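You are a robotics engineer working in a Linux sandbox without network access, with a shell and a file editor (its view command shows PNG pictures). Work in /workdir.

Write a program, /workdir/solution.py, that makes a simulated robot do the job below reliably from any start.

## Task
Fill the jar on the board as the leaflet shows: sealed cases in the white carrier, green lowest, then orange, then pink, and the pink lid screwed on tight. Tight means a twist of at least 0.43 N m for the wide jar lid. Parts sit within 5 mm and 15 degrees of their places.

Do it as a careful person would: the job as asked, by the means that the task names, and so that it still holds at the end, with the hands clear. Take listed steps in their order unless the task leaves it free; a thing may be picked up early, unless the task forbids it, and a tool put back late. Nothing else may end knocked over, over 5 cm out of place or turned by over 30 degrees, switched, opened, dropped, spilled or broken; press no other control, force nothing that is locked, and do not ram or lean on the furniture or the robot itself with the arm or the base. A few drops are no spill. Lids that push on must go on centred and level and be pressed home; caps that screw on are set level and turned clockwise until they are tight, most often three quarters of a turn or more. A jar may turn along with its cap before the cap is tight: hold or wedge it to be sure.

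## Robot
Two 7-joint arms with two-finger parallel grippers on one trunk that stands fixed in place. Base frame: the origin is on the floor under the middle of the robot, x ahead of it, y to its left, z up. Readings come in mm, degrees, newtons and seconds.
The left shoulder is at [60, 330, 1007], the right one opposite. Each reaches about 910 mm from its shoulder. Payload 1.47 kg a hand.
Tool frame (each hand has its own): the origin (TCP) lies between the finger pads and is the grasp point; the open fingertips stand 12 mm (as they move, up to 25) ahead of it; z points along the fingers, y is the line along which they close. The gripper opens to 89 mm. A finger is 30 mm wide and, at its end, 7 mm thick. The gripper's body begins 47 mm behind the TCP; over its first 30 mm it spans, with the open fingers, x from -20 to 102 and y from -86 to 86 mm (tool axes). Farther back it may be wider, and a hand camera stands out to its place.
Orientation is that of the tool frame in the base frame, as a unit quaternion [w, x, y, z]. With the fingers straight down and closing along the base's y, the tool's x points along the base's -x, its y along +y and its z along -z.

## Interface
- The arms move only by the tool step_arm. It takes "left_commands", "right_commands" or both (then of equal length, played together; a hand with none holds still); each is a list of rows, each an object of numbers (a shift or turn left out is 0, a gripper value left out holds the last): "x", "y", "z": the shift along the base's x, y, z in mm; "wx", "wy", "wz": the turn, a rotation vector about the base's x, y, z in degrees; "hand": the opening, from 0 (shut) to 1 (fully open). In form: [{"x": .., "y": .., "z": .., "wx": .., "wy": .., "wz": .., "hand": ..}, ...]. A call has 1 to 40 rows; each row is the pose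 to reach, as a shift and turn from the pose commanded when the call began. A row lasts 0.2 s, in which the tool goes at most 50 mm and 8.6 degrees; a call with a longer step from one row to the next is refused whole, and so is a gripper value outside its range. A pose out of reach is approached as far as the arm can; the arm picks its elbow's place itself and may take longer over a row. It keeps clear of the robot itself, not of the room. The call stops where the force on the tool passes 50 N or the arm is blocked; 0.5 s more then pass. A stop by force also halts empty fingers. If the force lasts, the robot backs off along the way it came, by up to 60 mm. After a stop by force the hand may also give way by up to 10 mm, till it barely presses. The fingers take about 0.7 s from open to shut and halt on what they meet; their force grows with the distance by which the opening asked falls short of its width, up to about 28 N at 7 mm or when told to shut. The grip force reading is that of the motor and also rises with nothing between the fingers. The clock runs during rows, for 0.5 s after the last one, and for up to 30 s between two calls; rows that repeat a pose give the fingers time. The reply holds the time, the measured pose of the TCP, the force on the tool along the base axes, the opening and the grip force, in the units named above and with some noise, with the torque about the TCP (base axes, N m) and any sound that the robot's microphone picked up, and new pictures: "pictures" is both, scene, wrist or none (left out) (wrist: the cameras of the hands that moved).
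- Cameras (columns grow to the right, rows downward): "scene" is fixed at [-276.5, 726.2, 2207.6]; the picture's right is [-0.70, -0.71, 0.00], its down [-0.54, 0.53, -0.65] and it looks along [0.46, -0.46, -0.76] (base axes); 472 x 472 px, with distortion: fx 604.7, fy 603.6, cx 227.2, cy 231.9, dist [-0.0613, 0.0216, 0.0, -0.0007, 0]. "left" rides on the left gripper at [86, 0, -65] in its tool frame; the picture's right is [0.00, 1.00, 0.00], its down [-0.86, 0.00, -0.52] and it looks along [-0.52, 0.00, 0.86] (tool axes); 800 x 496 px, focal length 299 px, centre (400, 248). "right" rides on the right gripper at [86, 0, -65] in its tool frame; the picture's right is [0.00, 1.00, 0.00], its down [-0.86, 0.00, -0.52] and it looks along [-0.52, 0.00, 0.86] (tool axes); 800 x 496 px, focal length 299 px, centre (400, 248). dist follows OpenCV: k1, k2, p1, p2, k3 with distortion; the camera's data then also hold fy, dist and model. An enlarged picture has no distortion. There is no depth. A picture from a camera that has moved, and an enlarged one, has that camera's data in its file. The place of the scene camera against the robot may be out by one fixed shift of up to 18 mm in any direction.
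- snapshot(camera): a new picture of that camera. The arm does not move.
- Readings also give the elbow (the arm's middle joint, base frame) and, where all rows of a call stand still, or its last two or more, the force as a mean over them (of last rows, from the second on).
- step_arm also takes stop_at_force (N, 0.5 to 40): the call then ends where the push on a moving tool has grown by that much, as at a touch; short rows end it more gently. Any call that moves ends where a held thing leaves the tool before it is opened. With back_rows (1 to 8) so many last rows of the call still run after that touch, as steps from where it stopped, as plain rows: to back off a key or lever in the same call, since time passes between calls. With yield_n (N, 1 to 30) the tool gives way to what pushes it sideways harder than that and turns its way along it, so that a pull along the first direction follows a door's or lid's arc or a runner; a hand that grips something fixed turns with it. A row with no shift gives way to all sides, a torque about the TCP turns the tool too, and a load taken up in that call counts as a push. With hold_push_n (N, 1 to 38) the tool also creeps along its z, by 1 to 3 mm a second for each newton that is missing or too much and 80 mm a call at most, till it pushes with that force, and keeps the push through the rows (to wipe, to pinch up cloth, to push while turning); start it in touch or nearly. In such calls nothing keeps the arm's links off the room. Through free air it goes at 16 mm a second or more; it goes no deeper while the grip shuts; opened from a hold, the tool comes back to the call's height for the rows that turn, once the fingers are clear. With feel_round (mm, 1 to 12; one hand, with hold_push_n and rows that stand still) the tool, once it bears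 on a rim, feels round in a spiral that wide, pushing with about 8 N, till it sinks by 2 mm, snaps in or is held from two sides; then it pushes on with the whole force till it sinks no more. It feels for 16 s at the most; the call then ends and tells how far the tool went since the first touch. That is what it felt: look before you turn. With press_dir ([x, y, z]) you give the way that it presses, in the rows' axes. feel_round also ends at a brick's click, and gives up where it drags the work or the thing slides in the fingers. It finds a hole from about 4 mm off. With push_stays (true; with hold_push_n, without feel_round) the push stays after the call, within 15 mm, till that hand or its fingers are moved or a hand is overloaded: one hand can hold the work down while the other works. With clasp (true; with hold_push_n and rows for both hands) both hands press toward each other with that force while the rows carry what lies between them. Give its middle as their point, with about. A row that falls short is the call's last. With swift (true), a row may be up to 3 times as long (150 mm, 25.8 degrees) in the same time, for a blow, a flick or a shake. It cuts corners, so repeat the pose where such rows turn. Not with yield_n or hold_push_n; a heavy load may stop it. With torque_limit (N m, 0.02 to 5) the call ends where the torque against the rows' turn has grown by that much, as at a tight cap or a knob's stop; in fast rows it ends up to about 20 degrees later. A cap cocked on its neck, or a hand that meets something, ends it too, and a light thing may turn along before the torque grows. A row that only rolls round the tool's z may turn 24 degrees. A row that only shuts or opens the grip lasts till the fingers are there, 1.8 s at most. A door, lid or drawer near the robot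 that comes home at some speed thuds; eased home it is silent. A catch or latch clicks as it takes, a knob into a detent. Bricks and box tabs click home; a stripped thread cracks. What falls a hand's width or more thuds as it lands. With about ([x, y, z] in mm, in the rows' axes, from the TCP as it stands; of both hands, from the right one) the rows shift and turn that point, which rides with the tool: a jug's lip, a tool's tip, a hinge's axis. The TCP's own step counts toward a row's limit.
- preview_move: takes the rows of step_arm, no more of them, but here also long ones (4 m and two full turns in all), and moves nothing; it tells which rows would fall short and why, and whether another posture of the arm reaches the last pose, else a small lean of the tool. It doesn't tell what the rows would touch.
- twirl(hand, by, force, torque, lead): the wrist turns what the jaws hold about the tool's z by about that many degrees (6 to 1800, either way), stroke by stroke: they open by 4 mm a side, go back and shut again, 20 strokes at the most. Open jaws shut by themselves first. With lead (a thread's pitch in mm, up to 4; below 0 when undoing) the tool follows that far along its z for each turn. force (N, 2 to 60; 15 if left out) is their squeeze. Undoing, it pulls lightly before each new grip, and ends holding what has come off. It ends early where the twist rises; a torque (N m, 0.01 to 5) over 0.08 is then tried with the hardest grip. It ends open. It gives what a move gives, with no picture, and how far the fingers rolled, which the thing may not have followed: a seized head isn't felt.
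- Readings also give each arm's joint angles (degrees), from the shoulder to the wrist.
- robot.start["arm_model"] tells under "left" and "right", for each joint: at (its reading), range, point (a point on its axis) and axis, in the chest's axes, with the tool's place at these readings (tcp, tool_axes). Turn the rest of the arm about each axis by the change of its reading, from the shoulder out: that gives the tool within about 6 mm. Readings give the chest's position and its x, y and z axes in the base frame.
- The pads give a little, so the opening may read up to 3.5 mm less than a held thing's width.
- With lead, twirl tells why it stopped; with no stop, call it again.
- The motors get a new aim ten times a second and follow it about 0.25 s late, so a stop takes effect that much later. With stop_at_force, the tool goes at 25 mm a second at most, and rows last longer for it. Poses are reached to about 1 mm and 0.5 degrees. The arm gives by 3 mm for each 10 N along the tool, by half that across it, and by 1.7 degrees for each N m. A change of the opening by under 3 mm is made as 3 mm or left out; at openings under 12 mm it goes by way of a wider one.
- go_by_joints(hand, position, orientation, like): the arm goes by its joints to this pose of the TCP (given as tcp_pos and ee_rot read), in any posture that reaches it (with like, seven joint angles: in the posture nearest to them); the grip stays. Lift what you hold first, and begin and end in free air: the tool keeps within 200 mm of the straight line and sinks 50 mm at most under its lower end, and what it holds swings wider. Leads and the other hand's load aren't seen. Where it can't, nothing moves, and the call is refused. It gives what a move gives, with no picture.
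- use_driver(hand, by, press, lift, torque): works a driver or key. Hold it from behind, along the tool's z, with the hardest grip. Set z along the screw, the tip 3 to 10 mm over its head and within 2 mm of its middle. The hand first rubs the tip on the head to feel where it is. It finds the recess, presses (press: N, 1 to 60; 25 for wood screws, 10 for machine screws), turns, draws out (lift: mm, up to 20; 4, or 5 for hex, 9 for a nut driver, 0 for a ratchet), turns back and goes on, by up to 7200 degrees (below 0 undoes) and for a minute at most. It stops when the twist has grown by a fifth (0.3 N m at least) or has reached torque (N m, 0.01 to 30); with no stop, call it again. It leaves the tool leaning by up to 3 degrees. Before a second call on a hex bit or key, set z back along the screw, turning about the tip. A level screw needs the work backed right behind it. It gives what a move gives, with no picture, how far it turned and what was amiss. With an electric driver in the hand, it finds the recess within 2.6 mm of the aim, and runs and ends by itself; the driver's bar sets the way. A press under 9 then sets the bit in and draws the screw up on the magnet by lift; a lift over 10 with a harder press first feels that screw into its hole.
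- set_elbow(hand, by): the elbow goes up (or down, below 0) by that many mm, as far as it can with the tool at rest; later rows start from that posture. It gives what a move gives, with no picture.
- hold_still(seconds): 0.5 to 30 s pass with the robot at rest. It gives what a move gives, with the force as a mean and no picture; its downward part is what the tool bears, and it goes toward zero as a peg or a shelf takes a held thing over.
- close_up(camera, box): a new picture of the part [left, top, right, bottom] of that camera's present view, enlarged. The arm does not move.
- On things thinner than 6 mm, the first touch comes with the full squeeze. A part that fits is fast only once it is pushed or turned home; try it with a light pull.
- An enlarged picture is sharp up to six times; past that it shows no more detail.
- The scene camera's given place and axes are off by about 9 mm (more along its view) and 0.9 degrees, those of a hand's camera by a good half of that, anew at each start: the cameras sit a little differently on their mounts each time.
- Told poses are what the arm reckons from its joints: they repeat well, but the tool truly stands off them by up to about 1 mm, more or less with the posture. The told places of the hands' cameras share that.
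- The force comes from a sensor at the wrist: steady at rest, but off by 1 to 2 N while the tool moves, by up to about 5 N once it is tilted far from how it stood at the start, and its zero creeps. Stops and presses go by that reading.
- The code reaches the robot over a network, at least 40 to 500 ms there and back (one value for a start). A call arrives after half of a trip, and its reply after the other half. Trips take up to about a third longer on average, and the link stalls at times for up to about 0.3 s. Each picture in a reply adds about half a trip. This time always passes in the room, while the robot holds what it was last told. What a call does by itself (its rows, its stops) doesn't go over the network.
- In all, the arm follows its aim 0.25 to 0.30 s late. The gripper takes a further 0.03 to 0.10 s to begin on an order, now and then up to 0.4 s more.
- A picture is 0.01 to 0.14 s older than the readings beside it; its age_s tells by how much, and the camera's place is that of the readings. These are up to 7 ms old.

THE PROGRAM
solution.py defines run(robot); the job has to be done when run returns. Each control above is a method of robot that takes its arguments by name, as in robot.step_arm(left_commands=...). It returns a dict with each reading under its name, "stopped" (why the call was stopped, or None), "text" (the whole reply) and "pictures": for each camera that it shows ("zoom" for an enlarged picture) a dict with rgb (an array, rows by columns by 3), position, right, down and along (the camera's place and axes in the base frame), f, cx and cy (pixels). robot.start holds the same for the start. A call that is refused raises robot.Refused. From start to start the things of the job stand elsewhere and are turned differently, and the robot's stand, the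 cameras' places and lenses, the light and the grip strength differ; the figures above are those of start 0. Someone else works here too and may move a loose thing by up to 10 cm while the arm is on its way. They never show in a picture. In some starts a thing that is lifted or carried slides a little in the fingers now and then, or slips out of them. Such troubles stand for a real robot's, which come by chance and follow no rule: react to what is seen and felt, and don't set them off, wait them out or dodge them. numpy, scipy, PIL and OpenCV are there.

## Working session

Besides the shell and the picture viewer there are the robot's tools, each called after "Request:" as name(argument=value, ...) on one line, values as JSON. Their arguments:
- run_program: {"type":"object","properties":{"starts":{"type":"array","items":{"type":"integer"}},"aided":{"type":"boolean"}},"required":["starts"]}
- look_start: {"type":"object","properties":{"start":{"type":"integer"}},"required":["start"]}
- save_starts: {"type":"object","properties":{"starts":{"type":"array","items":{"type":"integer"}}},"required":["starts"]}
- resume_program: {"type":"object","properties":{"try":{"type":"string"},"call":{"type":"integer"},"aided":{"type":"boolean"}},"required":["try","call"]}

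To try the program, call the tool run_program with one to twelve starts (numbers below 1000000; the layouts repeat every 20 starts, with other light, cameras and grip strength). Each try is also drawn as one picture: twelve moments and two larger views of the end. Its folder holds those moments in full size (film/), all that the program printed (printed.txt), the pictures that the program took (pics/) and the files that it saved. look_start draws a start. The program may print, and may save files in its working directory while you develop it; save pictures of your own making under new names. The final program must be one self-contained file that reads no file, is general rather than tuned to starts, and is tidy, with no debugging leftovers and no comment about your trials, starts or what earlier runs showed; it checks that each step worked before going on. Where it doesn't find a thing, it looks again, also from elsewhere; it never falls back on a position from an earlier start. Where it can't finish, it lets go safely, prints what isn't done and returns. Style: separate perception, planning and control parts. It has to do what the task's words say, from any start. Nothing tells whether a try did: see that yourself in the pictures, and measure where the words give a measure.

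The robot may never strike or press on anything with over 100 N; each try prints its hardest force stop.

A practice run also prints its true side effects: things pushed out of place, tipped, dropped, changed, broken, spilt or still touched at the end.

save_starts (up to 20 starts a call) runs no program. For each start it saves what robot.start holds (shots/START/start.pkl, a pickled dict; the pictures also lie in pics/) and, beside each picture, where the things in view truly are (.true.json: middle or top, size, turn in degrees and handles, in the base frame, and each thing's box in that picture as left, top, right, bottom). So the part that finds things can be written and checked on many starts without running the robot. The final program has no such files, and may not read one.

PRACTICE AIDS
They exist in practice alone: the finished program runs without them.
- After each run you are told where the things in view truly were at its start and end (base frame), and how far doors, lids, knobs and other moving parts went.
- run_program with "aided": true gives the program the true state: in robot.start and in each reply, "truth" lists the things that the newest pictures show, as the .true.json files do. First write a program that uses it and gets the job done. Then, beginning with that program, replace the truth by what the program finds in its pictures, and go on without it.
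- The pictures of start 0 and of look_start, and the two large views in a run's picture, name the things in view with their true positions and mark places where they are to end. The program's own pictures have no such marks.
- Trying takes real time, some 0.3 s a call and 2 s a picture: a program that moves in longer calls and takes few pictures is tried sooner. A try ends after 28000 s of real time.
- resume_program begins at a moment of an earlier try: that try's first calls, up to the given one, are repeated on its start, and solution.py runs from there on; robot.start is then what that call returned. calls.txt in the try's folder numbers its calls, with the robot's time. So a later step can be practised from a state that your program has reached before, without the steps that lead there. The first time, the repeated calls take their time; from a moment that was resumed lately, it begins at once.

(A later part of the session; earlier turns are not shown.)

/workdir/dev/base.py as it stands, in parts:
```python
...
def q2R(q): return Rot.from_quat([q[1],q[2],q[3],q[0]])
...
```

View /tmp/a.png

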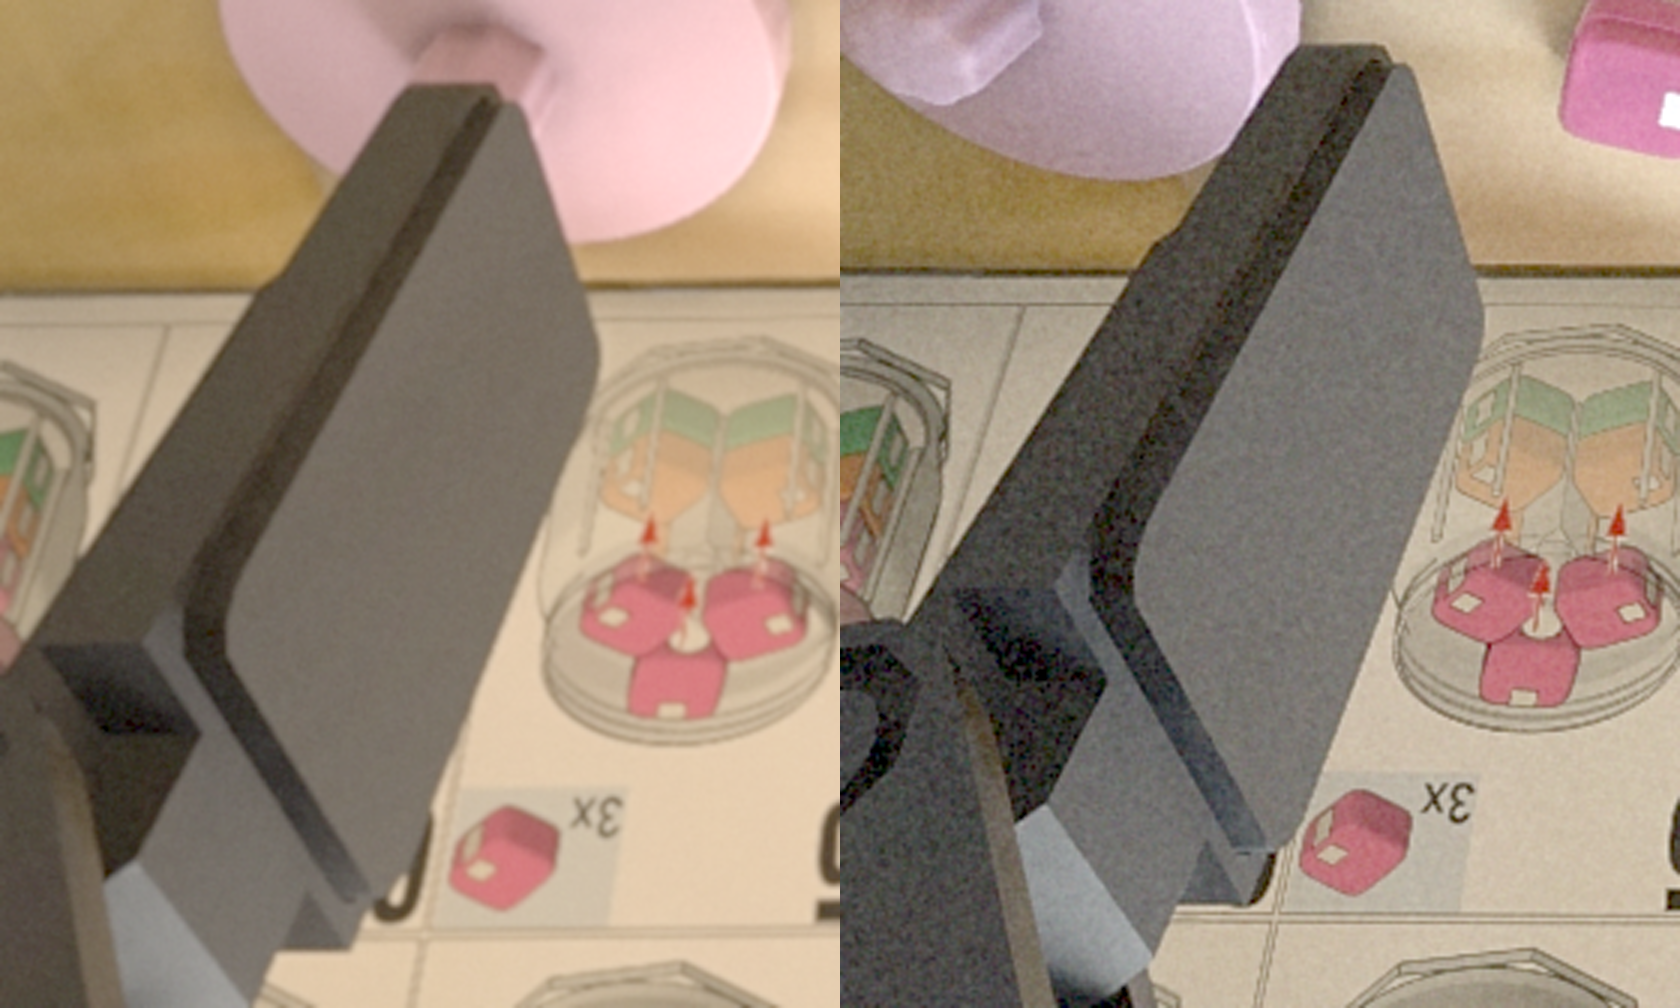

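View /tmp/b.png

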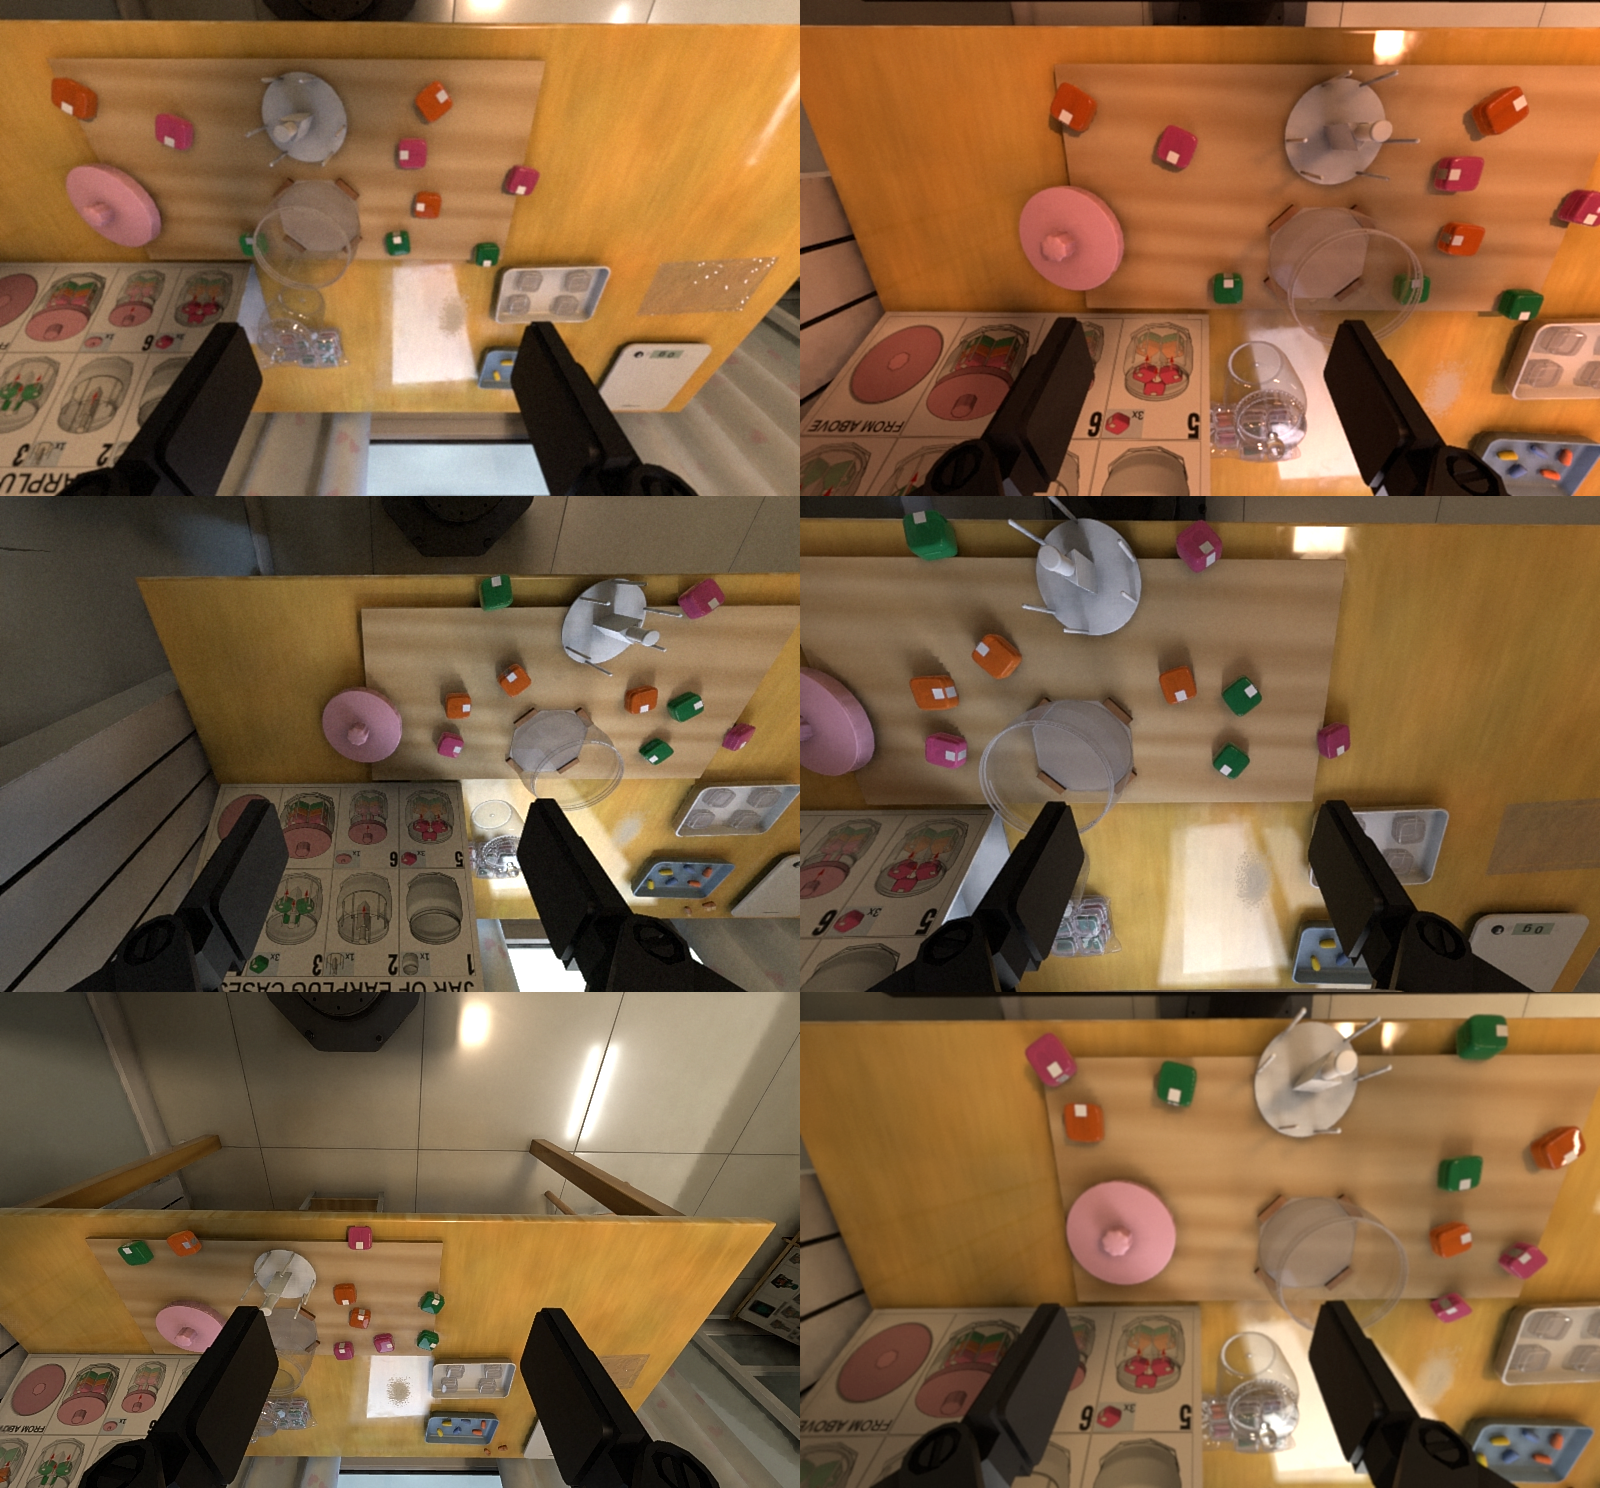

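```bash
cd /workdir; python3 - <<'EOF'
import sys,glob; sys.path.insert(0,'/workdir/dev')
from base import *
np.set_printoptions(suppress=True,precision=2,linewidth=150)
a=np.array([-0.5173,0,0.8558]);a/=np.linalg.norm(a);N=np.c_[[0,1,0],np.cross(a,[0,1,0]),a]
for f in sorted(glob.glob('runs/009_start3/*.pkl'),key=os.path.getmtime)[:34]+sorted(glob.glob('runs/004_start1/own*.pkl'))+sorted(glob.glob('runs/004_start1/gzz*.pkl'))[:3]+sorted(glob.glob('runs/007_start1/*.pkl')):
    p=pickle.load(open(f,'rb'))
    if not isinstance(p,dict) or 'cam' not in p: continue
    h=p['cam'];Rc=np.c_[p['right'],p['down'],p['along']];Rt=Rc@N.T
    print(f[-16:],p['position']-Rt@[86.3,0,-64.8]-p[h+'_p'],(Rot.from_matrix(Rt)*q2R(p[h+'_q']).inv()).as_rotvec(degrees=True))
EOF
```

```text
art3/left_s0.pkl [0.47 0.55 0.36] [-0.    0.14  0.03]
rt3/right_s0.pkl [ 0.39 -0.41 -0.34] [0.09 0.09 0.04]
art3/left_s1.pkl [0.08 0.49 0.44] [0.02 0.13 0.07]
rt3/left_ba0.pkl [ 0.65  0.34 -0.03] [-0.06  0.07 -0.06]
t3/left_fing.pkl [ 0.51  0.17 -0.22] [-0.05  0.19 -0.05]
rt3/left_ba1.pkl [0.44 0.27 0.02] [ 0.06  0.05 -0.08]
rt3/left_ba2.pkl [0.31 0.35 0.37] [ 0.03  0.03 -0.09]
rt3/left_ba3.pkl [0.58 0.46 0.15] [ 0.05  0.05 -0.04]
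rt3/left_ba4.pkl [0.57 0.36 0.32] [0.14 0.02 0.05]
rt3/left_ba5.pkl [0.52 0.4  0.51] [0.01 0.16 0.06]
3/left_case0.pkl [ 0.61  0.38 -0.02] [0.02 0.11 0.04]
3/left_case1.pkl [0.26 0.33 0.36] [-0.06  0.09 -0.04]
3/left_case2.pkl [ 0.17  0.04 -0.06] [0.12 0.04 0.  ]
rt3/right_s1.pkl [ 0.36 -0.7  -0.08] [-0.    0.07 -0.01]
t3/right_ba0.pkl [ 0.43 -0.37 -0.2 ] [0.1  0.1  0.02]
3/right_fing.pkl [ 0.43 -0.37 -0.19] [0.1  0.1  0.02]
t3/right_ba1.pkl [ 0.28 -0.4  -0.24] [ 0.07 -0.    0.05]
t3/right_ba2.pkl [ 0.42 -0.33 -0.14] [0.06 0.13 0.03]
t3/right_ba3.pkl [-0.05 -0.45 -0.33] [-0.06  0.14  0.11]
t3/right_ba4.pkl [ 0.02  0.03 -0.31] [0.08 0.17 0.  ]
t3/right_ba5.pkl [ 0.27 -0.21  0.05] [0.04 0.09 0.01]
_start3/jar0.pkl [ 0.04 -0.52 -0.37] [0.04 0.08 0.03]
_start3/jar1.pkl [ 0.24 -0.42 -0.49] [-0.    0.03  0.04]
_start3/jar2.pkl [ 0.36 -0.37 -0.18] [0.03 0.03 0.04]
_start3/car0.pkl [ 0.72 -0.2  -0.25] [-0.    0.12  0.05]
_start3/car1.pkl [ 0.43 -0.41 -0.31] [0.08 0.1  0.01]
_start3/lid0.pkl [ 0.2  -0.46 -0.37] [0.07 0.02 0.09]
_start3/lid1.pkl [ 0.35 -0.45 -0.15] [0.03 0.05 0.07]
/right_case0.pkl [ 0.45 -0.06 -0.27] [ 0.04  0.11 -0.05]
/right_case1.pkl [ 0.02 -0.43 -0.13] [ 0.02  0.09 -0.05]
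/right_case2.pkl [ 0.81 -0.02 -0.05] [ 0.11  0.04 -0.01]
rt1/own0_0.4.pkl [ 0.16  0.18 -0.28] [-0.09  0.    0.05]
rt1/own0_1.0.pkl [ 0.47  0.41 -0.17] [-0.13  0.08  0.09]
t1/own90_0.4.pkl [ 0.54 -0.16 -0.02] [-0.14  0.06  0.09]
t1/own90_1.0.pkl [ 0.38  0.17 -0.1 ] [-0.12 -0.05  0.09]
art1/gzz_0.0.pkl [0.12 0.66 0.41] [-0.08  0.01 -0.05]
art1/gzz_0.1.pkl [0.12 0.66 0.41] [-0.08  0.01 -0.05]
art1/gzz_0.2.pkl [0.12 0.66 0.41] [-0.08  0.01 -0.05]
tart1/held0a.pkl [ 0.56 -0.08 -0.09] [-0.07 -0.06  0.03]
tart1/held0b.pkl [0.52 0.05 0.82] [ 0.01 -0.09  0.05]
tart1/held0c.pkl [ 0.71  0.45 -0.02] [0.03 0.04 0.09]
tart1/held0d.pkl [ 0.44  0.13 -0.34] [-0.11  0.07  0.05]
tart1/held1a.pkl [ 0.46  0.22 -0.12] [-0.08 -0.05 -0.03]
tart1/held1b.pkl [0.69 0.14 0.1 ] [-0.07  0.02  0.08]
tart1/held1c.pkl [0.49 0.36 0.04] [-0.05 -0.01  0.06]
tart1/held1d.pkl [0.82 0.38 0.35] [-0.04 -0.01  0.05]
```

```bash
cd /workdir; ls; ls dev runs; cat dev/base.py dev/kin.py
```

```text
dev
pics
runs
shots
solution.py
start0
dev:
ba.pkl
ba.py
base.py
kin.py
mont.py
rect.py

runs:
002_start1
003_start1
004_start1
005_start1
006_start1
007_start1
009_start11
009_start14
009_start25
009_start28
009_start3
009_start35
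import numpy as np, pickle, json, time, os, sys
from PIL import Image
from scipy.spatial.transform import Rotation as Rot
def q2R(q): return Rot.from_quat([q[1],q[2],q[3],q[0]])
DOWN=Rot.from_quat([0,1,0,0])
def ori(yaw=0,pitch=0,roll=0):
    # yaw about base z of the default down pose; pitch about tool y; roll about tool x
    return Rot.from_euler('z',yaw,degrees=True)*DOWN*Rot.from_euler('y',pitch,degrees=True)*Rot.from_euler('x',roll,degrees=True)
class Bot:
    def __init__(s,robot):
        s.r=robot; s.last=robot.start; s.n=0; s.log=[]
    def pose(s,h):
        return np.array(s.last[h+'_tcp_pos'],float),q2R(s.last[h+'_ee_rot'])
    def upd(s,r):
        d=dict(s.last); d.update(r); s.last=d; return r
    def move(s,h,p=None,R=None,hand=None,step=40,ang=8,hold=0,**kw):
        p0,R0=s.pose(h)
        p=p0 if p is None else np.array(p,float); R=R0 if R is None else R
        d=p-p0; w=(R*R0.inv()).as_rotvec(degrees=True)
        n=max(1,int(np.ceil(max(np.linalg.norm(d)/step,np.linalg.norm(w)/ang))))
        if n>38:
            s.move(h,p0+d/2,Rot.from_rotvec(w/2,degrees=True)*R0,hand,step,ang,**kw)
            return s.move(h,p,R,hand,step,ang,hold,**kw)
        rows=[]
        for t in list(np.arange(1,n+1)/n)+[1]*hold:
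            row=dict(zip(['x','y','z','wx','wy','wz'],map(float,np.r_[d*t,w*t])))
            if hand is not None: row['hand']=hand
            rows.append(row)
        r=s.upd(s.r.step_arm(**{h+'_commands':rows},**kw))
        p1,R1=s.pose(h)
        print('move',h,np.round(p,1),'->',p1,'angerr %.2f'%np.degrees((R1*R.inv()).magnitude()),'F',r[h+'_ft_force'],'open',r[h+'_opening'],'stop',r['stopped'],'t',r['time_s'])
        return r
    def pic(s,cam,name,box=None):
        r=s.r.snapshot(camera=cam) if box is None else s.r.close_up(camera=cam,box=[float(b) for b in box])
        p=dict(r['pictures'][cam if box is None else 'zoom'])
        for h in('left','right'):
            p[h+'_p']=s.last[h+'_tcp_pos']; p[h+'_q']=s.last[h+'_ee_rot']; p[h+'_open']=s.last[h+'_opening']
        p['cam']=cam; p['truth']=r.get('truth')
        pickle.dump(p,open(name+'.pkl','wb')); Image.fromarray(p['rgb']).save(name+'.png')
        return p
def proj(p,X):
    X=np.atleast_2d(X)-p['position']; z=X@p['along']
    return np.c_[p['cx']+p['f']*(X@p['right'])/z,p['cy']+p['f']*(X@p['down'])/z]
def zoom_at(b,cam,name,p,X,rad):
    u=proj(p,X)[0]; d=(np.array(X)-p['position'])@p['along']; h=rad*p['f']/d
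    w=h*800/496
    return b.pic(cam,name,[max(0,u[0]-w),max(0,u[1]-h),min(800,u[0]+w),min(496,u[1]+h)])
def cam_pose_for(target,dist,yaw,pitch):
    R=ori(yaw,pitch); al=R.apply([-0.52,0,0.854]); c=np.array(target)-al*dist
    return c-R.apply([86,0,-65]),R
class Kin:
    def __init__(s,m,chest):
        s.at=np.array(m['at'],float); s.rng=np.array(m['range'],float); s.pt=np.array(m['point'],float)+chest
        ax=np.array(m['axis'],float); s.ax=ax/np.linalg.norm(ax,axis=1,keepdims=True)
        s.tcp=np.array(m['tcp'],float)+chest; s.R0=Rot.from_matrix(np.array(m['tool_axes']).T).as_matrix()
    def fk(s,q):
        R=np.eye(3);t=np.zeros(3);P=[];A=[]
        Rs=Rot.from_rotvec(s.ax*np.radians(q-s.at)[:,None]).as_matrix()
        for i in range(7):
            P.append(R@s.pt[i]+t);A.append(R@s.ax[i])
            t=t+R@(s.pt[i]-Rs[i]@s.pt[i]);R=R@Rs[i]
        return R@s.tcp+t,R@s.R0,np.array(P),np.array(A)
    def ik(s,p,R,q0,j3=0):
        q=np.array(q0,float)
        for it in range(100):
            pp,RR,P,A=s.fk(q)
            e=np.r_[(p-pp)/300,Rot.from_matrix(R@RR.T).as_rotvec(),np.radians(j3-q[2])]
            if np.abs(e).max()<1e-4: return q
            J=np.vstack([np.cross(A,pp-P).T/300,A.T,np.eye(7)[2]])
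            d=np.linalg.solve(J.T@J+1e-4*np.eye(7),J.T@e)
            q+=np.degrees(d*min(1,0.4/np.abs(d).max()))
        return None
def quat(R):
    q=R.as_quat(); return [float(q[3]),float(q[0]),float(q[1]),float(q[2])]
def gj(b,h,p,R,j3=0):
    if not hasattr(b,'K'): b.K={k:Kin(b.r.start['arm_model'][k],np.array(b.r.start['chest position'])) for k in('left','right')}
    q=b.K[h].ik(np.array(p,float),R.as_matrix(),np.array([30,0,0,110,0,60,0.]),j3)
    q[6]=(q[6]+180)%360-180
    t0=time.time()
    r=b.upd(b.r.go_by_joints(hand=h,position=[float(v) for v in p],orientation=quat(R),like=[float(v) for v in q]))
    p1,R1=b.pose(h)
    print('gj',h,np.round(p,1),'->',p1,'angerr %.2f'%np.degrees((R1*R.inv()).magnitude()),'like',np.round(q),'got',r[h+'_joint angles'],r['stopped'],'t',r['time_s'],'real %.1f'%(time.time()-t0))
    return r
def grip(b,h,mm):
    r=b.upd(b.r.step_arm(**{h+'_commands':[{'hand':mm/88.8}]}))
    print('grip',h,mm,r[h+'_opening'],r[h+'_grip_force'],r[h+'_ft_force'],r['time_s'])
def look(b,h,name,X,rad):
    p,R=b.pose(h); cam=dict(position=p+R.apply([86,0,-65]),right=R.apply([0,1,0]),down=R.apply([-.854,0,-.52]),along=R.apply([-.52,0,.854]),f=298.6,cx=400,cy=248)
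    return zoom_at(b,h,name,cam,X,rad)
def dirv(a): return np.array([np.cos(np.radians(a)),np.sin(np.radians(a))])
```

```bash
cd /workdir; cat solution.py | tail -120; cat dev/mont.py dev/rect.py; ls runs/009_start25
```

```text
        p0,R0=s.pose(h)
        p=p0 if p is None else np.array(p,float); R=R0 if R is None else R
        d=p-p0; w=(R*R0.inv()).as_rotvec(degrees=True)
        n=max(1,int(np.ceil(max(np.linalg.norm(d)/step,np.linalg.norm(w)/ang))))
        if n>38:
            s.move(h,p0+d/2,Rot.from_rotvec(w/2,degrees=True)*R0,hand,step,ang,**kw)
            return s.move(h,p,R,hand,step,ang,hold,**kw)
        rows=[]
        for t in list(np.arange(1,n+1)/n)+[1]*hold:
            row=dict(zip(['x','y','z','wx','wy','wz'],map(float,np.r_[d*t,w*t])))
            if hand is not None: row['hand']=hand
            rows.append(row)
        r=s.upd(s.r.step_arm(**{h+'_commands':rows},**kw))
        p1,R1=s.pose(h)
        print('move',h,np.round(p,1),'->',p1,'angerr %.2f'%np.degrees((R1*R.inv()).magnitude()),'F',r[h+'_ft_force'],'open',r[h+'_opening'],'stop',r['stopped'],'t',r['time_s'])
        return r
    def pic(s,cam,name,box=None):
        r=s.r.snapshot(camera=cam) if box is None else s.r.close_up(camera=cam,box=[float(b) for b in box])
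        p=dict(r['pictures'][cam if box is None else 'zoom'])
        for h in('left','right'):
            p[h+'_p']=s.last[h+'_tcp_pos']; p[h+'_q']=s.last[h+'_ee_rot']; p[h+'_open']=s.last[h+'_opening']
        p['cam']=cam; p['truth']=r.get('truth')
        pickle.dump(p,open(name+'.pkl','wb')); Image.fromarray(p['rgb']).save(name+'.png')
        return p
def proj(p,X):
    X=np.atleast_2d(X)-p['position']; z=X@p['along']
    return np.c_[p['cx']+p['f']*(X@p['right'])/z,p['cy']+p['f']*(X@p['down'])/z]
def zoom_at(b,cam,name,p,X,rad):
    u=proj(p,X)[0]; d=(np.array(X)-p['position'])@p['along']; h=rad*p['f']/d
    w=h*800/496
    return b.pic(cam,name,[max(0,u[0]-w),max(0,u[1]-h),min(800,u[0]+w),min(496,u[1]+h)])
def cam_pose_for(target,dist,yaw,pitch):
    R=ori(yaw,pitch); al=R.apply([-0.52,0,0.854]); c=np.array(target)-al*dist
    return c-R.apply([86,0,-65]),R
class Kin:
    def __init__(s,m,chest):
        s.at=np.array(m['at'],float); s.rng=np.array(m['range'],float); s.pt=np.array(m['point'],float)+chest
        ax=np.array(m['axis'],float); s.ax=ax/np.linalg.norm(ax,axis=1,keepdims=True)
        s.tcp=np.array(m['tcp'],float)+chest; s.R0=Rot.from_matrix(np.array(m['tool_axes']).T).as_matrix()
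    def fk(s,q):
        R=np.eye(3);t=np.zeros(3);P=[];A=[]
        Rs=Rot.from_rotvec(s.ax*np.radians(q-s.at)[:,None]).as_matrix()
        for i in range(7):
            P.append(R@s.pt[i]+t);A.append(R@s.ax[i])
            t=t+R@(s.pt[i]-Rs[i]@s.pt[i]);R=R@Rs[i]
        return R@s.tcp+t,R@s.R0,np.array(P),np.array(A)
    def ik(s,p,R,q0,j3=0):
        q=np.array(q0,float)
        for it in range(100):
            pp,RR,P,A=s.fk(q)
            e=np.r_[(p-pp)/300,Rot.from_matrix(R@RR.T).as_rotvec(),np.radians(j3-q[2])]
            if np.abs(e).max()<1e-4: return q
            J=np.vstack([np.cross(A,pp-P).T/300,A.T,np.eye(7)[2]])
            d=np.linalg.solve(J.T@J+1e-4*np.eye(7),J.T@e)
            q+=np.degrees(d*min(1,0.4/np.abs(d).max()))
        return None
def quat(R):
    q=R.as_quat(); return [float(q[3]),float(q[0]),float(q[1]),float(q[2])]
def gj(b,h,p,R,j3=0):
    if not hasattr(b,'K'): b.K={k:Kin(b.r.start['arm_model'][k],np.array(b.r.start['chest position'])) for k in('left','right')}
    q=b.K[h].ik(np.array(p,float),R.as_matrix(),np.array([30,0,0,110,0,60,0.]),j3)
    q[6]=(q[6]+180)%360-180
    t0=time.time()
    r=b.upd(b.r.go_by_joints(hand=h,position=[float(v) for v in p],orientation=quat(R),like=[float(v) for v in q]))
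    p1,R1=b.pose(h)
    print('gj',h,np.round(p,1),'->',p1,'angerr %.2f'%np.degrees((R1*R.inv()).magnitude()),'like',np.round(q),'got',r[h+'_joint angles'],r['stopped'],'t',r['time_s'],'real %.1f'%(time.time()-t0))
    return r
def grip(b,h,mm):
    r=b.upd(b.r.step_arm(**{h+'_commands':[{'hand':mm/88.8}]}))
    print('grip',h,mm,r[h+'_opening'],r[h+'_grip_force'],r[h+'_ft_force'],r['time_s'])
def look(b,h,name,X,rad):
    p,R=b.pose(h); cam=dict(position=p+R.apply([86,0,-65]),right=R.apply([0,1,0]),down=R.apply([-.854,0,-.52]),along=R.apply([-.52,0,.854]),f=298.6,cx=400,cy=248)
    return zoom_at(b,h,name,cam,X,rad)
def dirv(a): return np.array([np.cos(np.radians(a)),np.sin(np.radians(a))])
def reach(b,h,p,R):
    q=b.K[h].ik(np.array(p,float),R.as_matrix(),np.array([30,0,0,110,0,60,0.]))
    if q is None: return False
    q[6]=(q[6]+180)%360-180
    return (q>b.K[h].rng[:,0]+4).all() and (q<b.K[h].rng[:,1]-6).all()
def run(robot):
    b=Bot(robot); SG={'left':1,'right':-1}
    pickle.dump(dict(robot.start),open('start.pkl','wb'))
    order=sorted(SG,key=lambda h:abs(b.pose(h)[0][1]))
    for h in order: gj(b,h,[330,170*SG[h],1100],ori(0))
    T={}
    for h in SG:
        for t in b.pic(h,h+'_s0')['truth']: T[(t['name'],tuple(t['centre']))]=t
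    T=list(T.values()); pickle.dump(T,open('truth.pkl','wb'))
    get=lambda n:[t for t in T if t['name']==n]
    J=np.array(get('wide jar')[0]['centre'][:2]); C=np.array(get('case carrier')[0]['centre'][:2]); L=np.array(get('wide jar lid')[0]['centre'][:2]); B=J-[60,0]
    park=lambda h: gj(b,h,[300,350*SG[h],1100],ori(25*SG[h]))
    def tr(h,p,R):
        if not reach(b,h,p,R): print('no reach',h,p); return False
        try: gj(b,h,p,R); return True
        except robot.Refused as e: print('refused',e); return False
    park('right')
    for h in ('left','right'):
        s=SG[h]
        if tr(h,[B[0]+10,B[1]+s*130,1010],ori(0,12)): b.pic(h,h+'_s1')
        for k,(yaw,pitch) in enumerate([(0,0),(100,0),(190,0),(270,0),(0,25),(170,25)]):
            X=[B[0]-30,B[1]+s*60,780]
            p,R=cam_pose_for(X,290 if pitch==0 else 250,yaw*s,pitch)
            if tr(h,p,R): b.pic(h,f'{h}_ba{k}')
            if k==0: b.pic(h,h+'_fing',[160,240,640,496])
        if h=='right':
            for k,yaw in enumerate([0,-120,-240]):
                if tr(h,[*J,930],ori(yaw)): look(b,h,f'jar{k}',[*J,810],85)
            for k,yaw in enumerate([-180,-20]):
                if tr(h,[*C,930],ori(yaw)): look(b,h,f'car{k}',[*C,800],70)
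            for k,yaw in enumerate([-20,-100]):
                if tr(h,[*L,920],ori(yaw)): look(b,h,f'lid{k}',[*L,780],75)
        cs=[t for t in get('sealed case') if (t['centre'][1]-B[1])*s>0]
        cs.sort(key=lambda t:t['centre'][2])
        grip(b,h,48)
        for k,t in enumerate(cs[:3]):
            yaw=t['yaw']+90+180*(k%2)
            if t['centre'][0]>B[0]+40: yaw=0+s*20
            if tr(h,[*t['centre'][:2],890],ori(yaw)): look(b,h,f'{h}_case{k}',t['centre'],40)
        grip(b,h,88.8)
        park(h)
import sys
from PIL import Image
import numpy as np
def mont(files,out,cols=2,rot=False,gain=None,scale=1):
    ims=[Image.open(f).convert('RGB') for f in files]
    if rot: ims=[i.rotate(180) for i in ims]
    if gain:
        ims=[Image.fromarray(np.clip(np.asarray(i).astype(float)*(240/np.percentile(np.asarray(i),99) if gain=='auto' else gain),0,255).astype(np.uint8)) for i in ims]
    if scale!=1: ims=[i.resize((int(i.width*scale),int(i.height*scale)),Image.LANCZOS) for i in ims]
    w=max(i.width for i in ims);h=max(i.height for i in ims)
    W=Image.new('RGB',(w*cols,h*((len(ims)+cols-1)//cols)))
    for k,i in enumerate(ims): W.paste(i,(w*(k%cols),h*(k//cols)))
    W.save(out)
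if __name__=='__main__':
    import argparse
    a=argparse.ArgumentParser();a.add_argument('f',nargs='+');a.add_argument('-o',default='/tmp/a.png');a.add_argument('-c',type=int,default=2);a.add_argument('-r',action='store_true');a.add_argument('-g',default=None);a.add_argument('-s',type=float,default=1)
    a=a.parse_args(); mont(a.f,a.o,a.c,a.r,a.g if a.g in(None,'auto') else float(a.g),a.s)
import pickle,numpy as np,cv2,sys
sys.path.insert(0,'/workdir/dev')
from base import *
def rect(p,O,U,V,ur,vr,s=5,gain=2,grid=10):
    us=np.arange(ur[0],ur[1],1/s);vs=np.arange(vr[0],vr[1],1/s)
    uu,vv=np.meshgrid(us,vs)
    X=np.array(O)+uu.reshape(-1,1)*np.array(U)+vv.reshape(-1,1)*np.array(V)
    m=proj(p,X).reshape(*uu.shape,2).astype(np.float32)-0.5
    im=cv2.remap(p['rgb'],m[...,0],m[...,1],cv2.INTER_CUBIC)
    im=np.clip(im*float(gain),0,255).astype(np.uint8)
    if grid:
        ov=im.copy()
        for u in range(int(np.ceil(ur[0]/grid))*grid,int(ur[1]),grid):
            x=int((u-ur[0])*s); cv2.line(ov,(x,0),(x,im.shape[0]),(0,255,255),1); cv2.putText(im,str(u),(x-8,12),0,0.35,(255,0,0),1)
        for v in range(int(np.ceil(vr[0]/grid))*grid,int(vr[1]),grid):
            y=int((v-vr[0])*s); cv2.line(ov,(0,y),(im.shape[1],y),(0,255,255),1); cv2.putText(im,str(v),(0,y+4),0,0.35,(255,0,0),1)
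        im=(im*0.75+ov*0.25).astype(np.uint8)
    return im
calls.txt
car0.pkl
car0.png
car1.pkl
car1.png
film
film.png
jar0.pkl
jar0.png
jar1.pkl
jar1.png
jar2.pkl
jar2.png
left_ba0.pkl
left_ba0.png
left_ba1.pkl
left_ba1.png
left_ba2.pkl
left_ba2.png
left_ba3.pkl
left_ba3.png
left_ba4.pkl
left_ba4.png
left_ba5.pkl
left_ba5.png
left_case0.pkl
left_case0.png
left_case1.pkl
left_case1.png
left_case2.pkl
left_case2.png
left_fing.pkl
left_fing.png
left_s0.pkl
left_s0.png
left_s1.pkl
left_s1.png
lid0.pkl
lid0.png
lid1.pkl
lid1.png
pics
printed.txt
right_ba0.pkl
right_ba0.png
right_ba1.pkl
right_ba1.png
right_ba2.pkl
right_ba2.png
right_ba3.pkl
right_ba3.png
right_ba4.pkl
right_ba4.png
right_ba5.pkl
right_ba5.png
right_case0.pkl
right_case0.png
right_case1.pkl
right_case1.png
right_case2.pkl
right_case2.png
right_fing.pkl
right_fing.png
right_s0.pkl
right_s0.png
right_s1.pkl
right_s1.png
solution.py
start.pkl
truth.pkl
```

```bash
cd /workdir; python dev/mont.py runs/009_start25/left_s0.png runs/009_start25/right_s0.png runs/009_start3/left_s0.png runs/009_start3/right_s0.png runs/009_start28/left_s1.png runs/009_start14/right_s1.png -c 2 -o /tmp/a.png
```

```text
(no output)
```

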